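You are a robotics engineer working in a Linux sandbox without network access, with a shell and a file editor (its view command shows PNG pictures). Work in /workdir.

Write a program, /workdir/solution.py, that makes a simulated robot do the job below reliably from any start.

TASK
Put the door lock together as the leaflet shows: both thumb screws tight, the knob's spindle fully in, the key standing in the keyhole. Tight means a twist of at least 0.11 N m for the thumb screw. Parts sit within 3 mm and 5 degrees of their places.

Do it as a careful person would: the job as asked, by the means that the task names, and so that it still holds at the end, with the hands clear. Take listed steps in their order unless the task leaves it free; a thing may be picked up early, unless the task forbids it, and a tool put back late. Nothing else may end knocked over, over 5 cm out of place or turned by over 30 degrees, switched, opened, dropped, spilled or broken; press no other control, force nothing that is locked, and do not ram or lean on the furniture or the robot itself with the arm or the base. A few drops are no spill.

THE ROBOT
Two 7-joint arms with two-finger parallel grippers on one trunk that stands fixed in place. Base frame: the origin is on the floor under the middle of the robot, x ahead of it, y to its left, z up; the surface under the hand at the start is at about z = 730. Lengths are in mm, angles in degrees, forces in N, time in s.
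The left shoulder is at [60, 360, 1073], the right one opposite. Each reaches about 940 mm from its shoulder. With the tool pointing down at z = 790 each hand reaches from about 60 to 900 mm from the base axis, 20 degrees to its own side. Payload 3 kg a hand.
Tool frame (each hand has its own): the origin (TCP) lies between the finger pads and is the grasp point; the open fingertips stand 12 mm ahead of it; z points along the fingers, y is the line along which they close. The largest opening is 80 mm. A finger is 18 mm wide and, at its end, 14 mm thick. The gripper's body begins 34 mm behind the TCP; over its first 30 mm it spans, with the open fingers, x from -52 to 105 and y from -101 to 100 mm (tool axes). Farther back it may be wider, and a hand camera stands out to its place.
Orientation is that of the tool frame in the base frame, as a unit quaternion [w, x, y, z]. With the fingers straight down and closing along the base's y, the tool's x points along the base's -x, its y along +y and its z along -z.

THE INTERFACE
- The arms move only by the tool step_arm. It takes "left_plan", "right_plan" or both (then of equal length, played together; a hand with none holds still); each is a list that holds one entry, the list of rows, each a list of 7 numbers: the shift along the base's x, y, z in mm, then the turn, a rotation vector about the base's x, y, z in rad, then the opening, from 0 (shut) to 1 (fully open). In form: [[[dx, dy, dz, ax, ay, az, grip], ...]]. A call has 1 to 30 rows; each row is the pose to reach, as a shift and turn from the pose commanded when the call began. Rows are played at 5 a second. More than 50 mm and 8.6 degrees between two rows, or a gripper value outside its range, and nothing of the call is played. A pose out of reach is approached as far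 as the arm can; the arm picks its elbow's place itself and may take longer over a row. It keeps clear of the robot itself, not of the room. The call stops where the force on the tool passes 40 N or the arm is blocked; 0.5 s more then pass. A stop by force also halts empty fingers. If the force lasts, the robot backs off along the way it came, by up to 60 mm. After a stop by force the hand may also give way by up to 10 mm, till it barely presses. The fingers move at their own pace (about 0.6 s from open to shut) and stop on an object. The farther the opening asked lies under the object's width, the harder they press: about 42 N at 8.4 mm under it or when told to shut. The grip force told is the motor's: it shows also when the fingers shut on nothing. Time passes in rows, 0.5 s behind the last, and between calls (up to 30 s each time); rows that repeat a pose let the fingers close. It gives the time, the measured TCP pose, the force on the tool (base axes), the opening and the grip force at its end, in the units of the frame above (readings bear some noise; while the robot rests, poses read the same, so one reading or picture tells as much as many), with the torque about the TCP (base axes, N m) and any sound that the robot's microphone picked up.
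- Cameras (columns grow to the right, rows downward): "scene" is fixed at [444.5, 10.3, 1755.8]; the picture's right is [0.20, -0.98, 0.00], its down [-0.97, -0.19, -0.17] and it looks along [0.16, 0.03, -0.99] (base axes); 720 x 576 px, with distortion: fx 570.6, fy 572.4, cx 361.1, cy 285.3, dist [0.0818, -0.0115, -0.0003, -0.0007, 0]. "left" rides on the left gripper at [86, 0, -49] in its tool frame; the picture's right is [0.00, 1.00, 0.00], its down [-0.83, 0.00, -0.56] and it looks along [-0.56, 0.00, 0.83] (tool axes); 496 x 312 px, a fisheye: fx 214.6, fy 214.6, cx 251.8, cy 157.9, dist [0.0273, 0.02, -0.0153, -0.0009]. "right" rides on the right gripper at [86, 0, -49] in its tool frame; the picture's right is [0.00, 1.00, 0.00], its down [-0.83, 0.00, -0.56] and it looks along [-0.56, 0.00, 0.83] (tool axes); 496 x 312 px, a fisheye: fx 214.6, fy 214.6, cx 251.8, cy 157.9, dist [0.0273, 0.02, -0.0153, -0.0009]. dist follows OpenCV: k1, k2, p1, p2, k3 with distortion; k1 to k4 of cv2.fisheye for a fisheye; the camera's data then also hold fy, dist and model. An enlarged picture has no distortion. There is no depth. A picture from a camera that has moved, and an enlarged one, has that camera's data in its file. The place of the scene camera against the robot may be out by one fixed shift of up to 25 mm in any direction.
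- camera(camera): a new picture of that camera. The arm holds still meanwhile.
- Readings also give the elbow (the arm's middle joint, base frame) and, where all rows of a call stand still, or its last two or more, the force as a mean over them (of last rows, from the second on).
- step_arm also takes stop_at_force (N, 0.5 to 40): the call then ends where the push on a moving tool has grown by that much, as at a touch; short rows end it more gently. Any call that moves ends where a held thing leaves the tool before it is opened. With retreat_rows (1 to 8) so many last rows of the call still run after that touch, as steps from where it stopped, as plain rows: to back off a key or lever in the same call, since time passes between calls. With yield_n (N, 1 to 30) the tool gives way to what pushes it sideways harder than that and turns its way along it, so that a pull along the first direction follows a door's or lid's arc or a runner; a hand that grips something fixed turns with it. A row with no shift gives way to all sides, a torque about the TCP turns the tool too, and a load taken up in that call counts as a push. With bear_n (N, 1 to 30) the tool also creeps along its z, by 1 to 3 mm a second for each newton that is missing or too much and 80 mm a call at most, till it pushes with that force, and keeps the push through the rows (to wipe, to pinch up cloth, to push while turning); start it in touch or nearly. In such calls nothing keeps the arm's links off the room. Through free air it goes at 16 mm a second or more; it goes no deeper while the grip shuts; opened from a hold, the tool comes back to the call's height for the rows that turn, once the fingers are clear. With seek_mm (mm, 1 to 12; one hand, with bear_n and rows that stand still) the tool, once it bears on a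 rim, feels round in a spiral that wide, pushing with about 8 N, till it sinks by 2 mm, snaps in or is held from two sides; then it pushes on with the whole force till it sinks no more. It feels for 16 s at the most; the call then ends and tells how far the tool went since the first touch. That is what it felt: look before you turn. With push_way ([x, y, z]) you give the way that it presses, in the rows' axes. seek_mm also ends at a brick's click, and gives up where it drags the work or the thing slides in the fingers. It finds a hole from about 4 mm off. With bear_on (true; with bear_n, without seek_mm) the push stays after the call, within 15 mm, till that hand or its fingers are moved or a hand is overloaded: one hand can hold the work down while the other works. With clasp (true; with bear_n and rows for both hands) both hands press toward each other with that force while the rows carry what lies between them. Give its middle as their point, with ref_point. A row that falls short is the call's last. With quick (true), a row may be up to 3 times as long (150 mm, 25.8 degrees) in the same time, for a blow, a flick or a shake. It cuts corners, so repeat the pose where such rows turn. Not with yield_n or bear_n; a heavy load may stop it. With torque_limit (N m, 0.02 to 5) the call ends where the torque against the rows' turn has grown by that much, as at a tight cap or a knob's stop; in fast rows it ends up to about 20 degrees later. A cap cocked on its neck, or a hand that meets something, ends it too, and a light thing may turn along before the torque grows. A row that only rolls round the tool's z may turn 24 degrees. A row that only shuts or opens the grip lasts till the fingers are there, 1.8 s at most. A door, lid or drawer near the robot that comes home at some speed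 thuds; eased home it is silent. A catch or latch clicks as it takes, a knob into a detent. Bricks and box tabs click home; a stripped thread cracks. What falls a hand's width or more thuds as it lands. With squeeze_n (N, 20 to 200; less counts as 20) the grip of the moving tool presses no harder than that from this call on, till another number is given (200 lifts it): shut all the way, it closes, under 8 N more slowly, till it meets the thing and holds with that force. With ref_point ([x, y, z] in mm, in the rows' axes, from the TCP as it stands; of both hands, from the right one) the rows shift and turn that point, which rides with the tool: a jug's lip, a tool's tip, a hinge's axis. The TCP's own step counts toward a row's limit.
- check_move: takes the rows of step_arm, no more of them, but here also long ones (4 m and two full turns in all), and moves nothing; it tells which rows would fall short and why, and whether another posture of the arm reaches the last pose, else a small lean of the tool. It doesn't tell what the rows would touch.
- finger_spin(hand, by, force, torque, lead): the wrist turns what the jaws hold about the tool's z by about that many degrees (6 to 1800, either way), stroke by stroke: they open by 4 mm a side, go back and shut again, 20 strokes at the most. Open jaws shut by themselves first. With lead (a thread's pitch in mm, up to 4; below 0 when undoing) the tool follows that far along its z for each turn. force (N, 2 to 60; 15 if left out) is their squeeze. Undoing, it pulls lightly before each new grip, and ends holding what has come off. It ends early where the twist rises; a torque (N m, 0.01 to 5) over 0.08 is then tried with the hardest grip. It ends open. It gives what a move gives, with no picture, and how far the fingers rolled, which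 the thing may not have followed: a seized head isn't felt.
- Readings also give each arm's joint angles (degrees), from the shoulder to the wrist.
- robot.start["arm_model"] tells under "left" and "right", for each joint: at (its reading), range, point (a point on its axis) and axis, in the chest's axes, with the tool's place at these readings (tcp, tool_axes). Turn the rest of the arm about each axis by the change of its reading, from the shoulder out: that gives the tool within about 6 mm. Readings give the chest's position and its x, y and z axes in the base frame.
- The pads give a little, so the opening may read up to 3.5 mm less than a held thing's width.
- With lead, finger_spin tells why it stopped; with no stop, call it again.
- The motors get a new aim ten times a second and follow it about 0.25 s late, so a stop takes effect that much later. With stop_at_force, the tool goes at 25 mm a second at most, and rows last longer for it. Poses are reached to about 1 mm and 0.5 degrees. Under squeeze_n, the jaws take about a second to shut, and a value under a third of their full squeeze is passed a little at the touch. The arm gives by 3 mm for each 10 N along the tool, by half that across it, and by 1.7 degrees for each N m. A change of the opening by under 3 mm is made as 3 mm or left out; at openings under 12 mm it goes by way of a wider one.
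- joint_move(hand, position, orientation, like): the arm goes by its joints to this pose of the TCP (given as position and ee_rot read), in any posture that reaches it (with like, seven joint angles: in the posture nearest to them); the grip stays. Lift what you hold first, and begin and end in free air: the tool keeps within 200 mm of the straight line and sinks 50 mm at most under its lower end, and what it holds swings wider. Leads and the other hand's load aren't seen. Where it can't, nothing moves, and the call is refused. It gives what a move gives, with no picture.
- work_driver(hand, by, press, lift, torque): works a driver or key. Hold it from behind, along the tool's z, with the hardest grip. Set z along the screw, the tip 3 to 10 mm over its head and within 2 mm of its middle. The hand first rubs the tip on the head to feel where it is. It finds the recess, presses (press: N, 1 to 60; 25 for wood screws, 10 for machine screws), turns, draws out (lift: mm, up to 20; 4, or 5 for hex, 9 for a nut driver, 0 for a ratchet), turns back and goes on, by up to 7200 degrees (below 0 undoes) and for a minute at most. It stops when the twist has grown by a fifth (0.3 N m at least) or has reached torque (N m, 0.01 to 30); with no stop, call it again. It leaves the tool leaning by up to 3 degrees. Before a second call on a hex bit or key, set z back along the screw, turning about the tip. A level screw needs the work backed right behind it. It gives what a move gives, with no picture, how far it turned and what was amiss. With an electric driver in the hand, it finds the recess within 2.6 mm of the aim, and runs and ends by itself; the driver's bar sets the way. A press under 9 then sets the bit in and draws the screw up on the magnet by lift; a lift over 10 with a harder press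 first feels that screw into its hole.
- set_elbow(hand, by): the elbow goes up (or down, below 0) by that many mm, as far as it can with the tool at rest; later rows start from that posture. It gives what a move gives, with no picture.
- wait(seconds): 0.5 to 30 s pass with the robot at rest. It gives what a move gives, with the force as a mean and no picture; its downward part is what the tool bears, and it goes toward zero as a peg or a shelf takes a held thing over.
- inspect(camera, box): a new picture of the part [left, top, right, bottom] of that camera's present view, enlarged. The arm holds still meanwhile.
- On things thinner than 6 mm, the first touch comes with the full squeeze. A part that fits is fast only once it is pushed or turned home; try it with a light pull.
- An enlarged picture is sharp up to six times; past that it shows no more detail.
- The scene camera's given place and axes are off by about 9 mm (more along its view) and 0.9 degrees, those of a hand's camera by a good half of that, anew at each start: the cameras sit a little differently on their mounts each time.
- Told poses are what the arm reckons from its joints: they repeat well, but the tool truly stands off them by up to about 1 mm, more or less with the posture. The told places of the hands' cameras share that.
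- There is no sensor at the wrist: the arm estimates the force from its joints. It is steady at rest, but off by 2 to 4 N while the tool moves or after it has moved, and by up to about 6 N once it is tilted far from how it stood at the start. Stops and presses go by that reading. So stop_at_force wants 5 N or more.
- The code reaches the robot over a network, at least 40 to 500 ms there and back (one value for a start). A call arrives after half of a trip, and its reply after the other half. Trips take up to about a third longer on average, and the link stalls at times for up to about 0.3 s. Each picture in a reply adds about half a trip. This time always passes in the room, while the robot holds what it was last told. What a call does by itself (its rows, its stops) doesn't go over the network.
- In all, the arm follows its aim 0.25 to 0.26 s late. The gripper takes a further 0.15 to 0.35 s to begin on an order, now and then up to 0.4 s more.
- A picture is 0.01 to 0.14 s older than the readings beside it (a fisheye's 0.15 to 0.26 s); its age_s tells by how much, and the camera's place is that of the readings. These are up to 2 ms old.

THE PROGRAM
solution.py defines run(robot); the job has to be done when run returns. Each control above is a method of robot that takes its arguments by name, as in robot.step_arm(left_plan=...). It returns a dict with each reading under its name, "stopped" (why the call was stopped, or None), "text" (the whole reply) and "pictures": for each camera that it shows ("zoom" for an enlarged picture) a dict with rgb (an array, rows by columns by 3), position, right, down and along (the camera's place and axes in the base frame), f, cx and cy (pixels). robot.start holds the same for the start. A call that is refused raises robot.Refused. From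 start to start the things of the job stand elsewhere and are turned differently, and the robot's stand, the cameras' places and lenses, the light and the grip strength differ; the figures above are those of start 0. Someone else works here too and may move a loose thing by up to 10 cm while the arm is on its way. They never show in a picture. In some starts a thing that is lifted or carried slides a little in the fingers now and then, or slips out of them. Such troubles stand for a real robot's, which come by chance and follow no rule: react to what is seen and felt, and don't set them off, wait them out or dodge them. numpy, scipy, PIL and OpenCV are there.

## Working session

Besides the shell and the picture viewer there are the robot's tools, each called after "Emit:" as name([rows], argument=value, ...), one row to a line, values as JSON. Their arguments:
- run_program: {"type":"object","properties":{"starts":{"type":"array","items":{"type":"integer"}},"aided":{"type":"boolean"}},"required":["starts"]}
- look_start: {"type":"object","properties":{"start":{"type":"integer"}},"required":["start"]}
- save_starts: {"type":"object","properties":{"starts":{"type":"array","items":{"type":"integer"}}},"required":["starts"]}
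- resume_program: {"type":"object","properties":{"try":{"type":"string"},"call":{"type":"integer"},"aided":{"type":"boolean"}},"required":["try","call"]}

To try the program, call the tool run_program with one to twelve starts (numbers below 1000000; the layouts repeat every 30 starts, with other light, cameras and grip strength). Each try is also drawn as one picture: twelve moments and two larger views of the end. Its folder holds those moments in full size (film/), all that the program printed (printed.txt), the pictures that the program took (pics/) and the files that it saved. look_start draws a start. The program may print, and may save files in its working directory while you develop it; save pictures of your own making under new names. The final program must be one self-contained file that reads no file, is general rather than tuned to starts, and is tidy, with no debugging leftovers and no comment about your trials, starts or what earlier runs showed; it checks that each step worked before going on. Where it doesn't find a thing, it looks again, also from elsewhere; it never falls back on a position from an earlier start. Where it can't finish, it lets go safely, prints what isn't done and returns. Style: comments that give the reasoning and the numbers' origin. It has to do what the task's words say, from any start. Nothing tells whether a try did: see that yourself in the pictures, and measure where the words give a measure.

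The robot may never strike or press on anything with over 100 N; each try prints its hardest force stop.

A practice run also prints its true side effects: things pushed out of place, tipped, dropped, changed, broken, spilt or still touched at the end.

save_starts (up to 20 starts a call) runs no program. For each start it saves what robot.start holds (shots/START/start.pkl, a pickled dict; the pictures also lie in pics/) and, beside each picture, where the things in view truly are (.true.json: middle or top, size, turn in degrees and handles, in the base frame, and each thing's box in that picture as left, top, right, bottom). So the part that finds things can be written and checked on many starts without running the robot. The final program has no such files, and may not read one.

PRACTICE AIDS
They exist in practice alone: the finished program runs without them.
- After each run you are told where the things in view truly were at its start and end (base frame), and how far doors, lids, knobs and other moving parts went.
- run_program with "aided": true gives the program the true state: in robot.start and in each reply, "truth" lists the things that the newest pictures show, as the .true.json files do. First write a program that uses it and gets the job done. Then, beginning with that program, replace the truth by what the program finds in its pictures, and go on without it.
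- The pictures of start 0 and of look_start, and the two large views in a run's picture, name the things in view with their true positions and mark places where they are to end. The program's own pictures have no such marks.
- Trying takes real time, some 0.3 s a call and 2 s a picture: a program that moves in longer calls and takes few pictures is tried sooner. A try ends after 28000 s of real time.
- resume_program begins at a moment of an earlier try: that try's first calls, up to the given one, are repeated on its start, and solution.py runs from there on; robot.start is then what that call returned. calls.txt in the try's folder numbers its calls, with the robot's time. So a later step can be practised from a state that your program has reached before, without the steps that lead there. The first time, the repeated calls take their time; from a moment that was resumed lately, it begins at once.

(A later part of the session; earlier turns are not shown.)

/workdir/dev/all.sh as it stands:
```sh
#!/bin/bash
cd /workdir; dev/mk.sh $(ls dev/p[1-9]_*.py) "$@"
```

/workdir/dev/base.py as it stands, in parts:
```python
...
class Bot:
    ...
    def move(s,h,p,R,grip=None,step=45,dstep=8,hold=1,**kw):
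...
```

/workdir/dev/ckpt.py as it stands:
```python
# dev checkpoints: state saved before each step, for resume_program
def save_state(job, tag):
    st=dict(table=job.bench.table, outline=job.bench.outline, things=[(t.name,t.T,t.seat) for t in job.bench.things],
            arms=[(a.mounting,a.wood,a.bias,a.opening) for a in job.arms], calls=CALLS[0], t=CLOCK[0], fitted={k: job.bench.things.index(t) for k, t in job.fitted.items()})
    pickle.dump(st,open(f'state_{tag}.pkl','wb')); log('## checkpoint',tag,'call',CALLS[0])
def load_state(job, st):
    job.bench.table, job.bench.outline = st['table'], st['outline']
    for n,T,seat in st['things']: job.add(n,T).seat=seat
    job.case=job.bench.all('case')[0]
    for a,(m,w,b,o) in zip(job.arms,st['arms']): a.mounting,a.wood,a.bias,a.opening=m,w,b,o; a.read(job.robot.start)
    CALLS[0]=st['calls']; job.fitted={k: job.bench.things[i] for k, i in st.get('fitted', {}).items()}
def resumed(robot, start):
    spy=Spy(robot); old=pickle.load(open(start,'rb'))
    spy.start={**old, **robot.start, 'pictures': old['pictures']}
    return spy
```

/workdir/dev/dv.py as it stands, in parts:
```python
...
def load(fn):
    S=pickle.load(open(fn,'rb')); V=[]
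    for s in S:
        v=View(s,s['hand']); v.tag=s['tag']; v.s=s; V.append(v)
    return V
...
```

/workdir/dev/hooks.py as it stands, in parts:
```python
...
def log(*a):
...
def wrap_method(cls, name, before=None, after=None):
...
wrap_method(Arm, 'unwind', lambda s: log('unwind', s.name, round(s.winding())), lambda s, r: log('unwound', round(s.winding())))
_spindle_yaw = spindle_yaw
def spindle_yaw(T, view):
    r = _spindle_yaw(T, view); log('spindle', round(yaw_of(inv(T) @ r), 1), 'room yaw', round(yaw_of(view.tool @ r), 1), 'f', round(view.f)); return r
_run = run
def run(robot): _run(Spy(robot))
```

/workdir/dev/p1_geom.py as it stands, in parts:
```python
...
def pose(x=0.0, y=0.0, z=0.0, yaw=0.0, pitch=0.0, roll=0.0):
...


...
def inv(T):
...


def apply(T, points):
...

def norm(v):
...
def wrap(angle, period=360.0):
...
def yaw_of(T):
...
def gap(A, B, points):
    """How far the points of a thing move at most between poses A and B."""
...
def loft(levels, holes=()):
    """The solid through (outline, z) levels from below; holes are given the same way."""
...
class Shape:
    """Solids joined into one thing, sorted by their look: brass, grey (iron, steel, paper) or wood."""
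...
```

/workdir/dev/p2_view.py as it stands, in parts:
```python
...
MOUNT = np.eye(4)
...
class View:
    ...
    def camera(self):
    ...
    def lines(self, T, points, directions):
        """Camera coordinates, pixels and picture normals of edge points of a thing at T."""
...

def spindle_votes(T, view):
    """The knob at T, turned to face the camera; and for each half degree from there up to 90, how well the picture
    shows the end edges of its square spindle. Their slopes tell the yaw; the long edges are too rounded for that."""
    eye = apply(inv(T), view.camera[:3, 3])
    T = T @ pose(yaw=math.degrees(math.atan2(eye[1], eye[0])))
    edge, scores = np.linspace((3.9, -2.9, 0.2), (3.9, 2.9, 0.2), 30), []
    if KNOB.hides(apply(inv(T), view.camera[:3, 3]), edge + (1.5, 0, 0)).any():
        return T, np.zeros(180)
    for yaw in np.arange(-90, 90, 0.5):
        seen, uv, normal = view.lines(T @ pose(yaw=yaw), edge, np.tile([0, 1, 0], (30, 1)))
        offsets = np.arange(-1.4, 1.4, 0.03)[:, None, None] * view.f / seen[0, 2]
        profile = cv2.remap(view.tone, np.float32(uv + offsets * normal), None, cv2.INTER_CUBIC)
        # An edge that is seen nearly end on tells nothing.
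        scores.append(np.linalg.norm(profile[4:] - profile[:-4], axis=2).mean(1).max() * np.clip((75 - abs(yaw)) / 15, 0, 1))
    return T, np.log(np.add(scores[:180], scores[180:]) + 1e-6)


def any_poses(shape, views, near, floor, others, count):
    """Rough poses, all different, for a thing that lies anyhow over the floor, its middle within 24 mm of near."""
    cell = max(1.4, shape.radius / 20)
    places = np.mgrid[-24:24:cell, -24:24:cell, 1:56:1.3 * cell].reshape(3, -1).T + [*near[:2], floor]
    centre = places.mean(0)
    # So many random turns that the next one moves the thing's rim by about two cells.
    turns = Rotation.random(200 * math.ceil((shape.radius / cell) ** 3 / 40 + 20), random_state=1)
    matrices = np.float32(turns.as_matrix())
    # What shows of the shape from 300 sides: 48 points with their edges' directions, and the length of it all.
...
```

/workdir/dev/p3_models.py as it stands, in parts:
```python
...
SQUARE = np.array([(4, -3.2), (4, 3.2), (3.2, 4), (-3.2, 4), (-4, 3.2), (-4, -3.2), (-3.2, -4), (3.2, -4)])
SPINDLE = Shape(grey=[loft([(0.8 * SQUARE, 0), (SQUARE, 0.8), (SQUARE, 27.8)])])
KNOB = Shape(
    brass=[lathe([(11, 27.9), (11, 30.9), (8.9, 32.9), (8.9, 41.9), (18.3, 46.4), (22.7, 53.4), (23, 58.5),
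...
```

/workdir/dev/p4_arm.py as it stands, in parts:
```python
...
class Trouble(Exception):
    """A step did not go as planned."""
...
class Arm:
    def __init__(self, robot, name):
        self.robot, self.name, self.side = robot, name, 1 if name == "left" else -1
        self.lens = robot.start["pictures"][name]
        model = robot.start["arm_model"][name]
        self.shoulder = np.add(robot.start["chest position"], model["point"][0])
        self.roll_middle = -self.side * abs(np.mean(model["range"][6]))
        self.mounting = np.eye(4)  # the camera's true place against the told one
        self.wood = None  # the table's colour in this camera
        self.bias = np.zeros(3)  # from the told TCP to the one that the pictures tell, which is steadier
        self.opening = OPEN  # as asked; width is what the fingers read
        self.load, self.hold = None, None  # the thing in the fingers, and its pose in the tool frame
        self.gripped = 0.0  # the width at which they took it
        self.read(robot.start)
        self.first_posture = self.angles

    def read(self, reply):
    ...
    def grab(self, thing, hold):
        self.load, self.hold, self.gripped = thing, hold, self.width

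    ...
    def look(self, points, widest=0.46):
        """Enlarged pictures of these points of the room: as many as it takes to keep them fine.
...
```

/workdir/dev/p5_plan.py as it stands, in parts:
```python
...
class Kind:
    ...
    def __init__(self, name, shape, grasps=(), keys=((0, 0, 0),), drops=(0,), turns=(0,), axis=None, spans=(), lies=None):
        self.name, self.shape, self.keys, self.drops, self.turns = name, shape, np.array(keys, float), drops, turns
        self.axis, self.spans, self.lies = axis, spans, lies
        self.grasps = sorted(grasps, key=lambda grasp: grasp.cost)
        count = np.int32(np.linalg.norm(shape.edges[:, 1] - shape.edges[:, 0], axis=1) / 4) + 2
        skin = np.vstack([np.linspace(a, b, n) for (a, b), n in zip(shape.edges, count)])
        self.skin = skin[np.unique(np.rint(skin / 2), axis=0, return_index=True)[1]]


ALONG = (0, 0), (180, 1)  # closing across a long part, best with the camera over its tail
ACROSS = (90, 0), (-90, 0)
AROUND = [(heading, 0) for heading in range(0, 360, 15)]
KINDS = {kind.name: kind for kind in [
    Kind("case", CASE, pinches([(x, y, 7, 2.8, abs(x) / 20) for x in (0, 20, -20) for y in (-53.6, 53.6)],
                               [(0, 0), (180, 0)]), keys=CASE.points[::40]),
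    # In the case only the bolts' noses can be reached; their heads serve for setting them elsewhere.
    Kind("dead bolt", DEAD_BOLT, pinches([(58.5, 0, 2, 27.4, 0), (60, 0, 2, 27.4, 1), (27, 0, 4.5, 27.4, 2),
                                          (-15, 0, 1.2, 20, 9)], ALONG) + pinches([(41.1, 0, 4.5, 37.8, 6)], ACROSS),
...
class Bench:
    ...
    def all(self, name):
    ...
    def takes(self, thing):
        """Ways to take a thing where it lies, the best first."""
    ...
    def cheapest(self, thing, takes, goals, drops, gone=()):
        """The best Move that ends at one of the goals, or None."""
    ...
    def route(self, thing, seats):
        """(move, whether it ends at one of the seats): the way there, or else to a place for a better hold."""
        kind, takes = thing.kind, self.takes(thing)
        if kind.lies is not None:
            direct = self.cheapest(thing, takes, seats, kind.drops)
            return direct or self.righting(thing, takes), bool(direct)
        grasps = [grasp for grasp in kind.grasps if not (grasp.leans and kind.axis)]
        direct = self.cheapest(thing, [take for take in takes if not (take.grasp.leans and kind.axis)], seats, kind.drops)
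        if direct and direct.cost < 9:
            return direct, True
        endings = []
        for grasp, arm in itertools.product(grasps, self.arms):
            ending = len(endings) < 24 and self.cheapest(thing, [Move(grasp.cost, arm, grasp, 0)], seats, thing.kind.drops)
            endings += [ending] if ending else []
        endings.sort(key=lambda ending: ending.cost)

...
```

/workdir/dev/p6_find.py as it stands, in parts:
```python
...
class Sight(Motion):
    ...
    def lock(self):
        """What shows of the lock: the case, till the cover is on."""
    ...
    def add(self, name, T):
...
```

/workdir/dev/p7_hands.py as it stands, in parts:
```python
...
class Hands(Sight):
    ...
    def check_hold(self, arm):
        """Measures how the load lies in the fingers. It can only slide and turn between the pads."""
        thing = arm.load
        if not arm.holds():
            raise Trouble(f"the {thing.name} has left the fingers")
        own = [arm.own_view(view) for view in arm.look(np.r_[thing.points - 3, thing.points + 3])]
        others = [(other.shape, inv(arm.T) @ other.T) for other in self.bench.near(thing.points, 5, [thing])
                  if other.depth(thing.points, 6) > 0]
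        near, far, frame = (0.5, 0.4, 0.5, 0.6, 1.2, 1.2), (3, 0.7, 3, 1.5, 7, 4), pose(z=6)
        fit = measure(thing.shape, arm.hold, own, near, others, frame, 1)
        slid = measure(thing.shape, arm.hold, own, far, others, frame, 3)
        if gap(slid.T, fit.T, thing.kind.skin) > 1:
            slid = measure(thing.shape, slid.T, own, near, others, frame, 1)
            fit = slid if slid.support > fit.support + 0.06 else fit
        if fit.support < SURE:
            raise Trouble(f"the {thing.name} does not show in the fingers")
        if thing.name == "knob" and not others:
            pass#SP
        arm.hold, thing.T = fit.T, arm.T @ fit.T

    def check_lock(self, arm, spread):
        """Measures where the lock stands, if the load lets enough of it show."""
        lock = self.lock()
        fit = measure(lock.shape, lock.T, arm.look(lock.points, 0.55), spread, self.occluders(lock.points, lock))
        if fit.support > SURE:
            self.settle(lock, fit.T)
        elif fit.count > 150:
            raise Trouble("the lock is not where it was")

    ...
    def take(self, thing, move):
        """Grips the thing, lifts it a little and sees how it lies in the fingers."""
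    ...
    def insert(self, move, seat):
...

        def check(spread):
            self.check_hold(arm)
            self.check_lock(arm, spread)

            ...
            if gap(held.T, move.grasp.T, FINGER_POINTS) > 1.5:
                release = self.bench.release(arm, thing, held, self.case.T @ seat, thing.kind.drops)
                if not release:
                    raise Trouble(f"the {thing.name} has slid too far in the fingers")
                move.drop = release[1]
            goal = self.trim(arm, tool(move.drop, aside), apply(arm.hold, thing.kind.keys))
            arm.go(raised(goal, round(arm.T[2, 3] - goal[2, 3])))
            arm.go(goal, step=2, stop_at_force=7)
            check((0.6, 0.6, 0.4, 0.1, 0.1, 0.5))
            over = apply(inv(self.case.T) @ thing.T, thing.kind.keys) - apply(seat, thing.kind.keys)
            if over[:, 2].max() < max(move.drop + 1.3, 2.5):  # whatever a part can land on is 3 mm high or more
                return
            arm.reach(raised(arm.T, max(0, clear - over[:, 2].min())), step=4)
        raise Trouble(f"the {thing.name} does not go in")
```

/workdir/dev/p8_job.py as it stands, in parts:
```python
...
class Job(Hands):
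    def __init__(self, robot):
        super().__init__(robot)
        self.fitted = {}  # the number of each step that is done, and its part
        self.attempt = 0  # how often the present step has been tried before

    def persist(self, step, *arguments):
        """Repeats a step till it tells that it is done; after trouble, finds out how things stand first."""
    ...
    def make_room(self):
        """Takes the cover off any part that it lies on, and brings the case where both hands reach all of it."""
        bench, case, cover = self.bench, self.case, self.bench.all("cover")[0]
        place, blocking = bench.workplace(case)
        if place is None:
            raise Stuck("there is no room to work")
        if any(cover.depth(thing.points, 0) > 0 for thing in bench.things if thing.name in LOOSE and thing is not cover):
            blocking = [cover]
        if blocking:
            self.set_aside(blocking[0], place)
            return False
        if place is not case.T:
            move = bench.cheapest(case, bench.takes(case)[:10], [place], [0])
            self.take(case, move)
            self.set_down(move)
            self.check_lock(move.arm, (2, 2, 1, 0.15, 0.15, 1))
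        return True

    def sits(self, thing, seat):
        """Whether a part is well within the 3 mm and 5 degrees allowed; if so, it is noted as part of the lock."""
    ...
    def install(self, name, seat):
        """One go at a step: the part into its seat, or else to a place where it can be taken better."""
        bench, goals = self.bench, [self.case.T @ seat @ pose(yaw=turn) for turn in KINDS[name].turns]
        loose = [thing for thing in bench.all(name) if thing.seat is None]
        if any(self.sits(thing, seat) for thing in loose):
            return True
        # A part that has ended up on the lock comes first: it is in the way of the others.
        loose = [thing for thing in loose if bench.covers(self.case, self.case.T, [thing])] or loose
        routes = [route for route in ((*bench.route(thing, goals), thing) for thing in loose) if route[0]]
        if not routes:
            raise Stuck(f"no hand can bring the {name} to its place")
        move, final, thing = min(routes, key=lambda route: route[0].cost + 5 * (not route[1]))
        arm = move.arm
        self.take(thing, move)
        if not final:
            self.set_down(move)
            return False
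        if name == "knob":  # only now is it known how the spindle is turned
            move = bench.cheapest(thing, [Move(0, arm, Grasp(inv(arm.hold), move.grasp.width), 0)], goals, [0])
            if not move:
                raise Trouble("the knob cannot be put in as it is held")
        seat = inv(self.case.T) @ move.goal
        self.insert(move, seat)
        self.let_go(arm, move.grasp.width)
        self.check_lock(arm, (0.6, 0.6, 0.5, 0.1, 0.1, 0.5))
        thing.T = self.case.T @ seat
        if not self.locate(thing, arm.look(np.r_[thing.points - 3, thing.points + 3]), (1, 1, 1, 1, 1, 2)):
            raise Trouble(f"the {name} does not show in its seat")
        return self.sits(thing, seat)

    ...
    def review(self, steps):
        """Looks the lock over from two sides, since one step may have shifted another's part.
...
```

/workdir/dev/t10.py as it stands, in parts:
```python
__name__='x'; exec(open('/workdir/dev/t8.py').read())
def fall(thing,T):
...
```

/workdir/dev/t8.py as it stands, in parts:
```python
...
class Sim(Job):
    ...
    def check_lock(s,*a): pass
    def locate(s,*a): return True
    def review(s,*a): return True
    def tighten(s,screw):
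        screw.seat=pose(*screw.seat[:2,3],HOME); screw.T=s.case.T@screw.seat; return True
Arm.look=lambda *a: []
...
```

```bash
cd /workdir && python3 - <<'EOF'
def sub(path, old, new):
    s=open(path).read()
    assert s.count(old)==1, (path, old, s.count(old))
    open(path,'w').write(s.replace(old,new))
s=open('dev/p2_view.py').read()
a=s.index('def spindle_votes'); b=s.index('def any_poses')
s=s[:a]+'''def spindle_votes(T, view):
    """The yaw of the camera about the knob at T; and for each half degree from there up to 90, how well the picture
    shows the end edges of the square spindle. Their slopes tell its yaw; the long edges are too rounded for that."""
    x, y, _ = apply(inv(T), view.camera[:3, 3])
    facing, edge, scores = math.degrees(math.atan2(y, x)), np.linspace((3.9, -2.9, 0.2), (3.9, 2.9, 0.2), 30), []
    for yaw in np.arange(-90, 90, 0.5):
        seen, uv, normal = view.lines(T @ pose(yaw=facing + yaw), edge, np.tile([0, 1, 0], (30, 1)))
        offsets = np.arange(-1.4, 1.4, 0.03)[:, None, None] * view.f / seen[0, 2]
        profile = cv2.remap(view.tone, np.float32(uv + offsets * normal), None, cv2.INTER_CUBIC)
        # An edge that is seen nearly end on tells nothing.
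        scores.append(np.linalg.norm(profile[4:] - profile[:-4], axis=2).mean(1).max() * np.clip((75 - abs(yaw)) / 15, 0, 1))
    return facing, np.log(np.add(scores[:180], scores[180:]) + 1e-6)


'''+s[b:]
open('dev/p2_view.py','w').write(s)
sub('dev/p3_models.py','''SPINDLE = Shape(grey=[loft([(0.8 * SQUARE, 0), (SQUARE, 0.8), (SQUARE, 27.8)])])
''','')
sub('dev/p7_hands.py','''        if thing.name == "knob" and not others:
            pass#SP
        arm.hold, thing.T = fit.T, arm.T @ fit.T
''','''        arm.hold, thing.T = fit.T, arm.T @ fit.T

    def check_spindle(self, arm):
        """Measures how the held knob is turned. Its spindle would drag the follower round by any error, so the
        votes of all pictures since it was taken are added: they share the spindle, but not what lies behind it."""
        facing, votes = spindle_votes(arm.load.T, arm.look(apply(arm.load.T, [(0, 0, 0), (0, 0, 10)]))[0])
        arm.votes = arm.votes + votes
        arm.hold = arm.hold @ pose(yaw=wrap(facing + arm.votes.argmax() / 2, 90))
        arm.load.T = arm.T @ arm.hold
''')
sub('dev/p7_hands.py','''        def check(spread):
            self.check_hold(arm)
''','''        def check(spread, free=True):
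            self.check_hold(arm)
            if free and thing.name == "knob":
                self.check_spindle(arm)
''')
sub('dev/p7_hands.py','''            check((0.6, 0.6, 0.4, 0.1, 0.1, 0.5))
''','''            check((0.6, 0.6, 0.4, 0.1, 0.1, 0.5), free=False)
''')
sub('dev/p4_arm.py','''        self.gripped = 0.0  # the width at which they took it
''','''        self.gripped, self.votes = 0.0, 0  # the width at which they took it; what pictures say of a spindle's yaw
''')
sub('dev/p4_arm.py','''self.load, self.hold, self.gripped = thing, hold, self.width''','''self.load, self.hold, self.gripped, self.votes = thing, hold, self.width, 0''')
sub('dev/p8_job.py','''        if name == "knob":  # only now is it known how the spindle is turned
''','''        if name == "knob":  # only now does it show how the spindle is turned
            self.check_spindle(arm)
''')
sub('dev/p5_plan.py','''        self.skin = skin[np.unique(np.rint(skin / 2), axis=0, return_index=True)[1]]
''','''        self.skin = skin[np.unique(np.rint(skin / 2), axis=0, return_index=True)[1]]

    def goes_in_by(self, grasp):
        if self.name == "knob":  # the camera has to see the spindle's end: past the dome, and not edge on
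            eye = apply(grasp.T, MOUNT[:3, 3])
            return 0.4 * eye[2] < norm(eye[:2]) < 2.2 * eye[2]
        return not (grasp.leans and self.axis)
''')
sub('dev/p5_plan.py','''[grasp for grasp in kind.grasps if not (grasp.leans and kind.axis)]''','''[grasp for grasp in kind.grasps if kind.goes_in_by(grasp)]''')
sub('dev/p5_plan.py','''[take for take in takes if not (take.grasp.leans and kind.axis)]''','''[take for take in takes if kind.goes_in_by(take.grasp)]''')
s=open('dev/hooks.py').read()
a=s.index('_spindle_yaw = '); b=s.index('_run = run')
s=s[:a]+'''wrap_method(Job, 'check_spindle', None, lambda s, r, arm: log('spindle', arm.votes.argmax() / 2, 'room yaw', round(yaw_of(arm.load.T), 1)))
'''+s[b:]
open('dev/hooks.py','w').write(s)
sub('dev/t8.py','''    def review(s,*a): return True
''','''    def review(s,*a): return True
    def check_spindle(s,*a): pass
''')
EOF
export OMP_NUM_THREADS=1; grep -n SPINDLE dev/p*.py; (python3 dev/t8.py $(seq 0 14) > out/t8a.txt 2>&1 &); python3 dev/t8.py $(seq 15 29) > out/t8b.txt 2>&1; sleep 20; cat out/t8a.txt out/t8b.txt | cut -c1-220; python3 dev/t10.py 5 10 knob
```

```text
0 casL0>(648,90) deadL2 levL2 levL2 levL4 latcL4 folL2 sprR6 covR8>(756,-304) covR0 scrL0 scrL0 knoL0 keyR0 [5s]
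1 casR0>(672,45) deadL2 levL2 levL2 levL2 latcL4 folR2 sprL4 covR0 scrR0 scrR0 knoL0 keyR0 [3s]
2 casR0>(660,15) deadL4 levL4 levL7 levL8 latcL4 folR2 sprR9>(758,-18) sprR4 covR0 scrL0 scrR0 knoL0 keyR0 [6s]
3 casL0>(708,0) deadL2 levL2 levL2 levL2 latcL4 folL2 sprL4 covR6 scrL0 scrL0 knoR0 keyR0 [3s]
4 casL0>(636,-30) deadL2 levL2 levL6 levL9 latcL4 folL2 sprL13>(774,40) sprL6 covR0 scrR0 scrR0 knoR0 keyR0 [6s]
5 casL0>(648,-75) deadR2 levL2 levL2 levL4 latcL4 folL7>(754,-20) folR2 sprR4 covR0 scrR0 scrR0 knoR0 keyR0 [4s]
6 casL0>(660,60) deadL6 levL2 levL2 levL2 latcL4 folL2 sprL4 covR8>(816,44) covL0 scrL0 scrL0 knoR0 keyR0 [4s]
7 deadL4 levL2 levL2 levL8 latcL4 folR2 sprL9>(756,10) sprR4 covR0 scrR0 scrR0 knoR0 keyR0 [6s]
8 latcL1>(546,102) casL0>(684,15) deadL2 levL2 levL2 levL2 latcL4 folL2 sprR9>(786,-78) sprR4 covR0 scrL0 scrL0 knoR0 keyR0 [5s]
9 latcL1>(684,212) folL2>(594,-148) casL0>(660,15) deadL4 levL2 levL2 levL2 latcL4 folR2 sprR4 covR0 scrL0 scrR0 knoR0 keyR0 [7s]
10 casL0>(684,0) deadL4 levL2 levL2 levL2 latcL4 folL9>(774,70) folL2 sprR13>(774,-80) sprR4 covR6>(804,-80) covR0 scrR0 scrR0 knoR0 keyR0 [7s]
11 casL0>(648,75) deadL4 levL10 levL8 levL8 latcL6 folL7>(726,-2) folR2 sprR8 covR0 scrL0 scrL0 knoR0 keyL0 [12s]
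12 casR0>(648,15) deadR2 levL2 levL2 levL6 latcL4>(666,160) latcR4 folL2 sprL4 covR0 scrR0 scrR0 knoR0 keyR0 [4s]
13 casL0>(636,105) deadL2 levL7 levL6 levL6 latcL4 folL9>(742,88) folL2 sprR4 covR7 scrL0 scrL0 knoR0 keyL0 [5s]
14 casL0>(684,15) deadR6 levL5 levL6 levL6 latcR4 folL2 sprL4 covR0 scrR0 scrR0 knoR0 keyR0 [3s]
15 deadL2>(636,268) casR2>(660,60) deadL4 levL10 levL8 levL8 latcL7>(696,178) latcL4 folL2 sprL4 covR0 scrL0 scrL0 knoR8 keyL0 [10s]
16 casL0>(660,60) deadL15>(696,270) deadL2 levL2 levL2 levL2 latcL4 folL2 sprL4 covR0 scrL0 scrL0 knoR0 keyL0 [4s]
17 casR0>(684,-30) deadL2 levL2 levL2 levL6 latcL4 folL7>(724,130) folL2 sprL4 covR4 scrL0 scrL0 knoR0 keyR0 [4s]
18 casR0>(636,45) deadL6 levL2 levL7 levL7 latcL6>(604,192) latcR4 folL2 sprR4 covR0 scrR0 scrR0 knoL0 keyR0 [3s]
19 covL8>(684,318) sprL1>(774,48) casL0>(636,90) deadL6 levL3 levL4 levL6 latcL5>(774,138) latcL4 folL2 sprL4 covL0 scrL0 scrL0 knoR0 keyR0 [6s]
20 knoR1>(694,-112) casL0>(648,75) deadL4 levL2 levL2 levL2 latcL4>(634,248) latcR4 folL2 sprR4 covR10>(754,-352) covR0 scrL0 scrR0 knoR0 keyR0 [6s]
21 casR0>(672,30) deadL6 levL2 levL2 levL2 latcR17>(786,130) latcL4 folL8>(786,130) folL2 sprR4 covR2 scrR0 scrR0 knoR0 keyR0 [4s]
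22 deadL3>(608,220) casL0>(672,-45) deadL2 levL2 levL2 levL2 latcL4 folL2 sprR9 covR0 scrR0 scrR0 knoR0 keyR0 [6s]
23 casR1>(648,75) deadL2 levL2 levL2 levL2 latcL4 folL2 sprL4 covR0 scrL0 scrR0 knoL0 keyR0 [4s]
24 casL0>(684,15) deadL2 levL2 levL2 levL2 latcL4 folL2 sprR10>(698,-170) sprR4 covR0 scrR0 scrR0 knoR6 keyR0 [6s]
25 casL0>(624,120) deadL2 levL2 levL4 levL6 latcL12>(786,140) latcL4 folL2 sprL9>(756,200) sprL4 covR0 scrL0 scrL0 knoL4 keyL0 [6s]
26 covR4>(818,-344) casL2>(672,45) deadL2 levL2 levL2 levL2 latcL4 folR2 sprR4 covR0 scrL0 scrL0 knoR0 keyR0 [4s]
27 covR13>(866,-376) deadR12>(776,44) deadR2 levL2 levL2 levL2 latcL4>(686,164) latcR4 folL2 sprL15>(776,74) sprL4 covR5 scrR0 scrR0 knoR0 keyR0 [6s]
28 casL0>(636,120) deadL2 levL2 levL2 levL2 latcL4 folL9>(756,140) folL2 sprL4 covR5 scrL0 scrL0 knoL0 keyL0 [5s]
29 folL1>(544,8) casL0>(672,45) deadL2 levL2 levL2 levL2 latcL4 folL2 sprL4 covR2 scrL0 scrR0 knoR0 keyR0 [5s]
19 knob [t137 R14 lean27>84 d2.5 rel26] [t71 R6 lean30>41 d0 0s
9 knob [t180 R7 lean27>63 d2.5 rel90] [t72 R8 lean42>30 d0 1s
2 knob [t71 R5 lean0>71 d0.5 rel0] [t0 L0 lean0>0 d0 2s
7 knob [t180 L7 lean27>63 d2.5 rel90] [t72 L6 lean42>30 d0 1s
23 knob [t137 R9 lean27>78 d2.5 rel32] [t71 R6 lean30>41 d0 1s
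24 knob [t180 R7 lean27>63 d2.5 rel90] [t72 L6 lean42>30 d0 1s
11 knob [t137 R7 lean27>84 d2.5 rel26] [t71 R6 lean30>41 d0 1s
6 knob [t71 R6 lean30>41 d0 0s
12 knob [t107 R12 lean0>69 d2.5 rel38] [t71 L6 lean30>41 d0 1s
17 knob [t71 R6 lean30>41 d0 0s
```

```bash
cd /workdir && grep -H "TROUBLE\|found again" runs/02[3-7]_*/log.txt | grep -v "moved [0-9]$" | sed 's/runs.//; s/.log.txt//' | cut -c1-170 | awk -F: '{c[$1]++; if(c[$1]<7) print}'
```

```text
023_start31:[289s c222] TROUBLE the left hand did not get where it was sent (stopped in row 5 (left hand): the held thing left the tool; the commanded pose is now the mea
023_start32:[429s c230] TROUBLE the follower is not where it was
023_start33:[553s c361] TROUBLE the right hand did not get where it was sent (None)
024_start34:[555s c393] TROUBLE the spring is not where it was
024_start34:[680s c443] found again spring [852.89  16.67 728.93] tilt 0 moved 72
024_start41:[517s c233] TROUBLE the follower is not where it was
024_start41:[609s c265] found again follower [722.93 -68.07 730.09] tilt 0 moved 95
024_start41:[677s c301] TROUBLE the right hand did not get where it was sent (stopped in row 14 (right hand): the held thing left the tool; the commanded pose is now the 
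024_start41:[810s c345] found again spring [580.81 -67.82 737.94] tilt 124 moved 121
025_start74:[397s c233] TROUBLE follower the follower is not where it was
025_start77:[359s c219] TROUBLE spring the spring is not where it was
027_start100:[313s c240] TROUBLE the latch bolt is not where it was
027_start100:[383s c274] found again latch bolt [684.34  97.   736.96] tilt 0 moved 59
027_start100:[474s c422] TROUBLE the latch bolt does not go in
027_start101:[474s c237] TROUBLE the left hand did not get where it was sent (stopped in row 18 (left hand): the held thing left the tool; the commanded pose is now the m
027_start101:[542s c266] found again follower [746.1   25.83 735.79] tilt 91 moved 64
027_start101:[606s c291] found again follower [615.33 292.76 738.63] tilt 1 moved 20
027_start105:[459s c259] TROUBLE the left hand did not get where it was sent (None)
027_start105:[516s c277] TROUBLE the left hand did not get where it was sent (None)
027_start105:[573s c295] TROUBLE the left hand did not get where it was sent (None)
027_start105:[629s c313] TROUBLE the left hand did not get where it was sent (None)
027_start105:[686s c331] TROUBLE the left hand did not get where it was sent (None)
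027_start105:[743s c349] TROUBLE the left hand did not get where it was sent (None)
027_start106:[189s c98] TROUBLE the left hand did not get where it was sent (stopped in row 27 (left hand): the held thing left the tool; the commanded pose is now the me
027_start106:[240s c125] found again case [665.2   53.92 741.51] tilt 0 moved 29
027_start109:[163s c91] TROUBLE the left hand did not get where it was sent (stopped in row 17 (left hand): the held thing left the tool; the commanded pose is now the me
027_start109:[283s c158] found again cover [780.71 222.3  750.93] tilt 9 moved 62
027_start109:[1114s c716] TROUBLE the right hand did not get where it was sent (stopped in row 6 (right hand): the held thing left the tool; the commanded pose is now the
027_start109:[1246s c767] found again key [ 683.19 -149.41  772.42] tilt 0 moved 37
```

```bash
cd /workdir && python3 - <<'EOF'
def sub(path, old, new):
    s=open(path).read()
    assert s.count(old)==1, (path, old, s.count(old))
    open(path,'w').write(s.replace(old,new))
P='dev/p8_job.py'
sub(P,'''        self.attempt = 0  # how often the present step has been tried before
''','''        self.attempt = 0  # how often the present step has been tried before
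        self.place = None  # where the case was put for the work
''')
sub(P,'''            self.check_lock(move.arm, (2, 2, 1, 0.15, 0.15, 1))
        return True
''','''            self.check_lock(move.arm, (2, 2, 1, 0.15, 0.15, 1))
        self.place = case.T
        return True
''')
sub(P,'''        bench, goals = self.bench, [self.case.T @ seat @ pose(yaw=turn) for turn in KINDS[name].turns]
''','''        if self.lock() is self.case and gap(self.case.T, self.place, self.case.kind.keys) > 25:  # someone has moved it
            self.make_room()
            return False
        bench, goals = self.bench, [self.case.T @ seat @ pose(yaw=turn) for turn in KINDS[name].turns]
''')
sub(P,'''            move = bench.cheapest(case, bench.takes(case)[:10], [place], [0])
            self.take(case, move)''','''            move = bench.cheapest(case, bench.takes(case)[:10], [place], [0])
            if not move:
                raise Trouble("the case cannot be brought to its place")
            self.take(case, move)''')
sub('dev/ckpt.py','''    job.case=job.bench.all('case')[0]
''','''    job.case=job.bench.all('case')[0]; job.place=job.case.T
''')
EOF
python3 dev/t8.py 3; dev/all.sh dev/hooks.py dev/ckpt.py
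```

```text
3 casL0>(708,0) deadL2 levL2 levL2 levL2 latcL4 folL2 sprL4 covR6 scrL0 scrL0 knoR0 keyR0 [3s]
```

Emit:
run_program(starts=[121,123,127,129,135,144,145,147])

```text
start 121: the program ran to its end; ended at 1099 s after 806 calls; force stops 0; side effects: none; picture: runs/030_start121/film.png
truly, at the start (base frame, mm): lock case middle [693.0, 50.0, 742.0], turned 123.0 degrees; dead bolt middle [599.0, 369.0, 737.0], turned -68.0 degrees; latch bolt middle [689.0, 338.0, 737.0], turned 98.0 degrees; square-holed follower middle [686.0, -128.0, 739.0], turned -162.0 degrees; latch spring middle [611.0, 224.0, 737.0], turned -9.0 degrees; lock lever middle [781.0, 335.0, 751.0], turned 0.0 degrees; lock lever middle [781.0, 280.0, 751.0], turned 0.0 degrees; lock lever middle [781.0, 225.0, 751.0], turned 0.0 degrees; lock cover middle [815.0, -306.0, 746.0], turned -88.0 degrees; door knob middle [567.0, -212.0, 767.0], turned 50.0 degrees; iron key middle [675.0, -304.0, 774.0], turned -108.0 degrees; thumb screw middle [703.0, -219.0, 767.0], turned -108.0 degrees; thumb screw middle [689.0, -262.0, 767.0], turned -108.0 degrees; screw holder middle [680.0, -290.0, 748.0], turned -108.0 degrees; cover holder middle [811.0, -187.0, 739.0], turned -93.0 degrees; lever holder middle [785.0, 280.0, 740.0], turned -90.0 degrees
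truly, at the end (base frame, mm): lock case middle [671.0, 44.0, 742.0], turned -90.0 degrees; dead bolt middle [656.0, 15.0, 740.0], turned -90.0 degrees; latch bolt middle [703.0, 28.0, 740.0], turned -90.0 degrees; square-holed follower middle [691.0, 80.0, 742.0], turned -90.0 degrees; latch spring middle [689.0, 25.0, 740.0], turned -89.0 degrees; lock lever middle [658.0, 36.0, 737.0], turned -90.0 degrees; lock lever middle [658.0, 35.0, 740.0], turned -90.0 degrees; lock lever middle [658.0, 35.0, 743.0], turned -90.0 degrees; lock cover middle [671.0, 44.0, 758.0], turned -90.0 degrees; door knob middle [686.0, 79.0, 773.0], turned 0.0 degrees; iron key middle [638.0, 35.0, 771.0], turned -90.0 degrees; thumb screw middle [682.0, -16.0, 754.0], turned -92.0 degrees; thumb screw middle [634.0, 104.0, 754.0], turned -59.0 degrees; screw holder middle [680.0, -290.0, 748.0], turned -108.0 degrees
Trying again: the case is not where it was.
Trying again: the right hand did not get where it was sent (None).
The lock is put together.

start 123: the program ran to its end; ended at 1016 s after 587 calls; force stops 0; side effects: none; picture: runs/030_start123/film.png
truly, at the start (base frame, mm): lock case middle [728.0, 76.0, 742.0], turned -2.0 degrees; dead bolt middle [644.0, 469.0, 737.0], turned -39.0 degrees; latch bolt middle [603.0, 21.0, 737.0], turned 84.0 degrees; square-holed follower middle [648.0, 335.0, 739.0], turned 119.0 degrees; latch spring middle [568.0, 269.0, 737.0], turned 79.0 degrees; lock lever middle [781.0, 307.0, 751.0], turned -13.0 degrees; lock lever middle [769.0, 253.0, 751.0], turned -13.0 degrees; lock lever middle [757.0, 200.0, 751.0], turned -13.0 degrees; lock cover middle [763.0, -267.0, 737.0], turned -4.0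 degrees; door knob middle [685.0, -395.0, 767.0], turned 60.0 degrees; iron key middle [626.0, -227.0, 774.0], turned -82.0 degrees; thumb screw middle [614.0, -138.0, 767.0], turned -82.0 degrees; thumb screw middle [620.0, -182.0, 767.0], turned -82.0 degrees; lever holder middle [772.0, 253.0, 740.0], turned -103.0 degrees; screw holder middle [624.0, -212.0, 748.0], turned -82.0 degrees; cover holder middle [791.0, -138.0, 739.0], turned -107.0 degrees
truly, at the end (base frame, mm): lock case middle [708.0, 1.0, 742.0], turned -120.0 degrees; dead bolt middle [681.0, -17.0, 740.0], turned -120.0 degrees; latch bolt middle [728.0, -29.0, 740.0], turned -120.0 degrees; square-holed follower middle [744.0, 23.0, 742.0], turned -121.0 degrees; latch spring middle [714.0, -25.0, 740.0], turned -119.0 degrees; lock lever middle [693.0, 0.0, 737.0], turned -120.0 degrees; lock lever middle [693.0, 0.0, 740.0], turned -120.0 degrees; lock lever middle [693.0, 0.0, 743.0], turned -120.0 degrees; lock cover middle [708.0, 1.0, 758.0], turned -119.0 degrees; door knob middle [739.0, 25.0, 773.0], turned 61.0 degrees; iron key middle [676.0, 10.0, 771.0], turned -120.0 degrees; thumb screw middle [687.0, -57.0, 754.0], turned -119.0 degrees; thumb screw middle [706.0, 71.0, 754.0], turned -120.0 degrees; screw holder middle [624.0, -212.0, 748.0], turned -82.0 degrees
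The lock is put together.

start 127: the program ran to its end; ended at 1394 s after 766 calls; force stops 0; side effects: none; picture: runs/030_start127/film.png
truly, at the start (base frame, mm): lock case middle [649.0, -1.0, 742.0], turned 87.0 degrees; dead bolt middle [703.0, 180.0, 737.0], turned 74.0 degrees; latch bolt middle [657.0, 400.0, 737.0], turned -129.0 degrees; square-holed follower middle [599.0, 162.0, 739.0], turned -66.0 degrees; latch spring middle [808.0, 20.0, 737.0], turned 2.0 degrees; lock lever middle [803.0, 359.0, 751.0], turned -2.0 degrees; lock lever middle [801.0, 304.0, 751.0], turned -2.0 degrees; lock lever middle [798.0, 249.0, 751.0], turned -2.0 degrees; lock cover middle [792.0, -241.0, 751.0], turned -106.0 degrees; door knob middle [574.0, -297.0, 767.0], turned 89.0 degrees; iron key middle [665.0, -302.0, 774.0], turned -87.0 degrees; thumb screw middle [661.0, -212.0, 767.0], turned -87.0 degrees; thumb screw middle [663.0, -257.0, 767.0], turned -87.0 degrees; screw holder middle [664.0, -287.0, 748.0], turned -87.0 degrees; cover holder middle [794.0, -167.0, 739.0], turned -109.0 degrees; lever holder middle [804.0, 304.0, 740.0], turned -92.0 degrees
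truly, at the end (base frame, mm): lock case middle [650.0, -2.0, 742.0], turned 87.0 degrees; dead bolt middle [667.0, 27.0, 740.0], turned 88.0 degrees; latch bolt middle [619.0, 17.0, 740.0], turned 87.0 degrees; square-holed follower middle [628.0, -37.0, 742.0], turned 87.0 degrees; latch spring middle [633.0, 18.0, 740.0], turned 89.0 degrees; lock lever middle [664.0, 7.0, 737.0], turned 86.0 degrees; lock lever middle [664.0, 6.0, 740.0], turned 87.0 degrees; lock lever middle [664.0, 7.0, 743.0], turned 87.0 degrees; lock cover middle [651.0, -2.0, 758.0], turned 88.0 degrees; door knob middle [634.0, -37.0, 773.0], turned 177.0 degrees; iron key middle [686.0, 5.0, 771.0], turned 87.0 degrees; thumb screw middle [643.0, 59.0, 754.0], turned 84.0 degrees; thumb screw middle [685.0, -63.0, 754.0], turned 88.0 degrees; screw holder middle [664.0, -287.0, 748.0], turned -87.0 degrees
Trying again: the latch bolt does not go in.
Trying again: the follower is not where it was.
The knob seems to be off its seat.
The knob seems to be off its seat.
The knob seems to be off its seat.
Stopped, because a part does not stay in its seat. Not done: knob.

start 129: the program ran to its end; ended at 1004 s after 579 calls; force stops 0; side effects: none; picture: runs/030_start129/film.png
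truly, at the start (base frame, mm): lock case middle [807.0, 80.0, 742.0], turned 118.0 degrees; dead bolt middle [643.0, 352.0, 737.0], turned 72.0 degrees; latch bolt middle [657.0, 110.0, 737.0], turned 69.0 degrees; square-holed follower middle [682.0, -32.0, 739.0], turned -72.0 degrees; latch spring middle [579.0, -98.0, 737.0], turned -162.0 degrees; lock lever middle [737.0, 441.0, 751.0], turned 4.0 degrees; lock lever middle [741.0, 386.0, 751.0], turned 4.0 degrees; lock lever middle [746.0, 331.0, 751.0], turned 4.0 degrees; lock cover middle [813.0, -200.0, 750.0], turned 113.0 degrees; door knob middle [723.0, -339.0, 767.0], turned 88.0 degrees; iron key middle [680.0, -197.0, 774.0], turned -92.0 degrees; thumb screw middle [684.0, -107.0, 767.0], turned -92.0 degrees; thumb screw middle [682.0, -152.0, 767.0], turned -92.0 degrees; screw holder middle [681.0, -182.0, 748.0], turned -92.0 degrees; lever holder middle [745.0, 386.0, 740.0], turned -86.0 degrees; cover holder middle [813.0, -122.0, 739.0], turned -73.0 degrees
truly, at the end (base frame, mm): lock case middle [659.0, 15.0, 742.0], turned 90.0 degrees; dead bolt middle [674.0, 44.0, 740.0], turned 90.0 degrees; latch bolt middle [627.0, 31.0, 740.0], turned 89.0 degrees; square-holed follower middle [639.0, -21.0, 742.0], turned 90.0 degrees; latch spring middle [642.0, 34.0, 740.0], turned 91.0 degrees; lock lever middle [672.0, 24.0, 737.0], turned 89.0 degrees; lock lever middle [672.0, 23.0, 740.0], turned 90.0 degrees; lock lever middle [672.0, 24.0, 743.0], turned 91.0 degrees; lock cover middle [659.0, 15.0, 758.0], turned 90.0 degrees; door knob middle [644.0, -20.0, 773.0], turned 180.0 degrees; iron key middle [692.0, 23.0, 771.0], turned 90.0 degrees; thumb screw middle [649.0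, 75.0, 754.0], turned 149.0 degrees; thumb screw middle [696.0, -45.0, 754.0], turned 89.0 degrees; lever holder middle [745.0, 386.0, 740.0], turned -86.0 degrees
The lock is put together.

start 135: the program ran to its end; ended at 1197 s after 646 calls; force stops 0; side effects: none; picture: runs/030_start135/film.png
truly, at the start (base frame, mm): lock case middle [784.0, 48.0, 742.0], turned -82.0 degrees; dead bolt middle [624.0, 63.0, 737.0], turned 41.0 degrees; latch bolt middle [777.0, 196.0, 737.0], turned 9.0 degrees; square-holed follower middle [653.0, 481.0, 739.0], turned 84.0 degrees; latch spring middle [603.0, 218.0, 737.0], turned -148.0 degrees; lock lever middle [792.0, 396.0, 751.0], turned 1.0 degrees; lock lever middle [792.0, 341.0, 751.0], turned 1.0 degrees; lock lever middle [793.0, 286.0, 751.0], turned 1.0 degrees; lock cover middle [787.0, -197.0, 755.0], turned 104.0 degrees; door knob middle [652.0, -317.0, 745.0], turned 127.0 degrees; iron key middle [612.0, -175.0, 774.0], turned -97.0 degrees; thumb screw middle [623.0, -85.0, 767.0], turned -97.0 degrees; thumb screw middle [618.0, -130.0, 767.0], turned -97.0 degrees; screw holder middle [614.0, -160.0, 748.0], turned -97.0 degrees; cover holder middle [788.0, -156.0, 739.0], turned -108.0 degrees; lever holder middle [796.0, 341.0, 740.0], turned -89.0 degrees
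truly, at the end (base frame, mm): lock case middle [656.0, 60.0, 742.0], turned 120.0 degrees; dead bolt middle [654.0, 93.0, 740.0], turned 119.0 degrees; latch bolt middle [621.0, 58.0, 740.0], turned 120.0 degrees; square-holed follower middle [656.0, 19.0, 742.0], turned 120.0 degrees; latch spring middle [632.0, 67.0, 740.0], turned 123.0 degrees; lock lever middle [663.0, 73.0, 737.0], turned 120.0 degrees; lock lever middle [663.0, 73.0, 743.0], turned 120.0 degrees; lock lever middle [663.0, 74.0, 740.0], turned 120.0 degrees; lock cover middle [656.0, 60.0, 758.0], turned 120.0 degrees; door knob middle [661.0, 22.0, 773.0], turned -60.0 degrees; iron key middle [681.0, 83.0, 771.0], turned 120.0 degrees; thumb screw middle [617.0, 107.0, 754.0], turned 149.0 degrees; thumb screw middle [718.0, 26.0, 754.0], turned 150.0 degrees
Trying again: the right hand did not get where it was sent (stopped in row 4 (right hand): the held thing left the tool; the commanded pose is now the measured one).
The lock is put together.

start 144: the program ran to its end; ended at 1061 s after 624 calls; force stops 0; side effects: none; picture: runs/030_start144/film.png
truly, at the start (base frame, mm): lock case middle [748.0, 30.0, 742.0], turned -58.0 degrees; dead bolt middle [608.0, 302.0, 737.0], turned -81.0 degrees; latch bolt middle [682.0, 274.0, 737.0], turned -97.0 degrees; square-holed follower middle [555.0, -195.0, 739.0], turned 159.0 degrees; latch spring middle [872.0, -325.0, 737.0], turned -132.0 degrees; lock lever middle [774.0, 378.0, 751.0], turned 11.0 degrees; lock lever middle [784.0, 324.0, 751.0], turned 11.0 degrees; lock lever middle [794.0, 270.0, 751.0], turned 11.0 degrees; lock cover middle [790.0, -193.0, 755.0], turned -87.0 degrees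; door knob middle [711.0, -409.0, 746.0], turned 90.0 degrees; iron key middle [646.0, -290.0, 774.0], turned -85.0 degrees; thumb screw middle [638.0, -201.0, 767.0], turned -85.0 degrees; thumb screw middle [642.0, -246.0, 767.0], turned -85.0 degrees; screw holder middle [645.0, -275.0, 748.0], turned -85.0 degrees; cover holder middle [771.0, -196.0, 739.0], turned -87.0 degrees
truly, at the end (base frame, mm): lock case middle [685.0, 16.0, 742.0], turned -120.0 degrees; dead bolt middle [657.0, -2.0, 740.0], turned -120.0 degrees; latch bolt middle [705.0, -15.0, 740.0], turned -120.0 degrees; square-holed follower middle [721.0, 37.0, 742.0], turned -119.0 degrees; latch spring middle [690.0, -10.0, 740.0], turned -121.0 degrees; lock lever middle [669.0, 14.0, 737.0], turned -120.0 degrees; lock lever middle [669.0, 14.0, 740.0], turned -120.0 degrees; lock lever middle [669.0, 14.0, 743.0], turned -120.0 degrees; lock cover middle [685.0, 15.0, 758.0], turned -120.0 degrees; door knob middle [716.0, 39.0, 773.0], turned 150.0 degrees; iron key middle [651.0, 26.0, 771.0], turned -120.0 degrees; thumb screw middle [664.0, -42.0, 754.0], turned -60.0 degrees; thumb screw middle [682.0, 86.0, 754.0], turned -60.0 degrees; screw holder middle [645.0, -275.0, 748.0], turned -85.0 degrees
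The knob seems to be off its seat.
The lock is put together.

start 145: the program ran to its end; ended at 518 s after 445 calls; force stops 0; side effects: none; picture: runs/030_start145/film.png
truly, at the start (base frame, mm): lock case middle [679.0, 146.0, 742.0], turned -85.0 degrees; dead bolt middle [728.0, 326.0, 737.0], turned -95.0 degrees; latch bolt middle [772.0, 135.0, 737.0], turned -90.0 degrees; square-holed follower middle [577.0, 37.0, 739.0], turned 154.0 degrees; latch spring middle [851.0, 269.0, 737.0], turned -143.0 degrees; lock lever middle [839.0, 467.0, 751.0], turned -10.0 degrees; lock lever middle [829.0, 413.0, 751.0], turned -10.0 degrees; lock lever middle [819.0, 359.0, 751.0], turned -10.0 degrees; lock cover middle [749.0, -155.0, 750.0], turned -98.0 degrees; door knob middle [845.0, 86.0, 767.0], turned -101.0 degrees; iron key middle [632.0, -148.0, 774.0], turned -89.0 degrees; thumb screw middle [630.0, -58.0, 767.0], turned -89.0 degrees; thumb screw middle [631.0, -103.0, 767.0], turned -89.0 degrees; screw holder middle [631.0, -133.0, 748.0], turned -89.0 degrees; cover holder middle [754.0, -72.0, 739.0], turned -86.0 degrees; lever holder middle [832.0, 412.0, 740.0], turned -100.0 degrees
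truly, at the end (base frame, mm): lock case middle [622.0, 121.0, 742.0], turned -60.0 degrees; dead bolt middle [624.0, 88.0, 740.0], turned -60.0 degrees; latch bolt middle [658.0, 122.0, 740.0], turned -60.0 degrees; square-holed follower middle [622.0, 163.0, 742.0], turned -59.0 degrees; latch spring middle [646.0, 113.0, 740.0], turned -60.0 degrees; lock lever middle [616.0, 107.0, 743.0], turned -60.0 degrees; lock lever middle [615.0, 107.0, 740.0], turned -60.0 degrees; lock lever middle [615.0, 107.0, 737.0], turned -60.0 degrees; lock cover middle [749.0, -155.0, 750.0], turned -98.0 degrees; door knob middle [845.0, 86.0, 767.0], turned -101.0 degrees; iron key middle [632.0, -148.0, 774.0], turned -89.0 degrees; thumb screw middle [630.0, -58.0, 767.0], turned -89.0 degrees; thumb screw middle [631.0, -103.0, 767.0], turned -89.0 degrees
The latch bolt seems to be off its seat.
The latch bolt seems to be off its seat.
The latch bolt seems to be off its seat.
Stopped, because a part does not stay in its seat. Not done: latch bolt, cover, thumb screw, thumb screw, knob, key.

start 147: the program ran to its end; ended at 1234 s after 776 calls; force stops 0; side effects: none; picture: runs/030_start147/film.png
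truly, at the start (base frame, mm): lock case middle [645.0, 38.0, 742.0], turned 94.0 degrees; dead bolt middle [799.0, -6.0, 737.0], turned -87.0 degrees; latch bolt middle [678.0, 241.0, 737.0], turned -68.0 degrees; square-holed follower middle [590.0, 231.0, 739.0], turned 104.0 degrees; latch spring middle [890.0, 52.0, 737.0], turned -62.0 degrees; lock lever middle [801.0, 330.0, 751.0], turned -3.0 degrees; lock lever middle [799.0, 275.0, 751.0], turned -3.0 degrees; lock lever middle [796.0, 220.0, 751.0], turned -3.0 degrees; lock cover middle [869.0, -65.0, 745.0], turned 94.0 degrees; door knob middle [731.0, -433.0, 767.0], turned 137.0 degrees; iron key middle [701.0, -219.0, 774.0], turned -75.0 degrees; thumb screw middle [678.0, -132.0, 767.0], turned -75.0 degrees; thumb screw middle [690.0, -176.0, 767.0], turned -75.0 degrees; screw holder middle [697.0, -205.0, 748.0], turned -75.0 degrees; cover holder middle [829.0, -199.0, 739.0], turned -91.0 degrees; lever holder middle [802.0, 275.0, 740.0], turned -93.0 degrees
truly, at the end (base frame, mm): lock case middle [645.0, 37.0, 742.0], turned 94.0 degrees; dead bolt middle [658.0, 67.0, 740.0], turned 94.0 degrees; latch bolt middle [612.0, 51.0, 740.0], turned 94.0 degrees; square-holed follower middle [627.0, 0.0, 742.0], turned 94.0 degrees; latch spring middle [627.0, 55.0, 740.0], turned 92.0 degrees; lock lever middle [658.0, 47.0, 737.0], turned 93.0 degrees; lock lever middle [657.0, 46.0, 740.0], turned 94.0 degrees; lock lever middle [658.0, 47.0, 743.0], turned 93.0 degrees; lock cover middle [645.0, 38.0, 758.0], turned 94.0 degrees; door knob middle [632.0, 1.0, 773.0], turned -86.0 degrees; iron key middle [677.0, 48.0, 771.0], turned 94.0 degrees; thumb screw middle [630.0, 97.0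, 754.0], turned 97.0 degrees; thumb screw middle [686.0, -20.0, 754.0], turned 86.0 degrees
The lock is put together.
```

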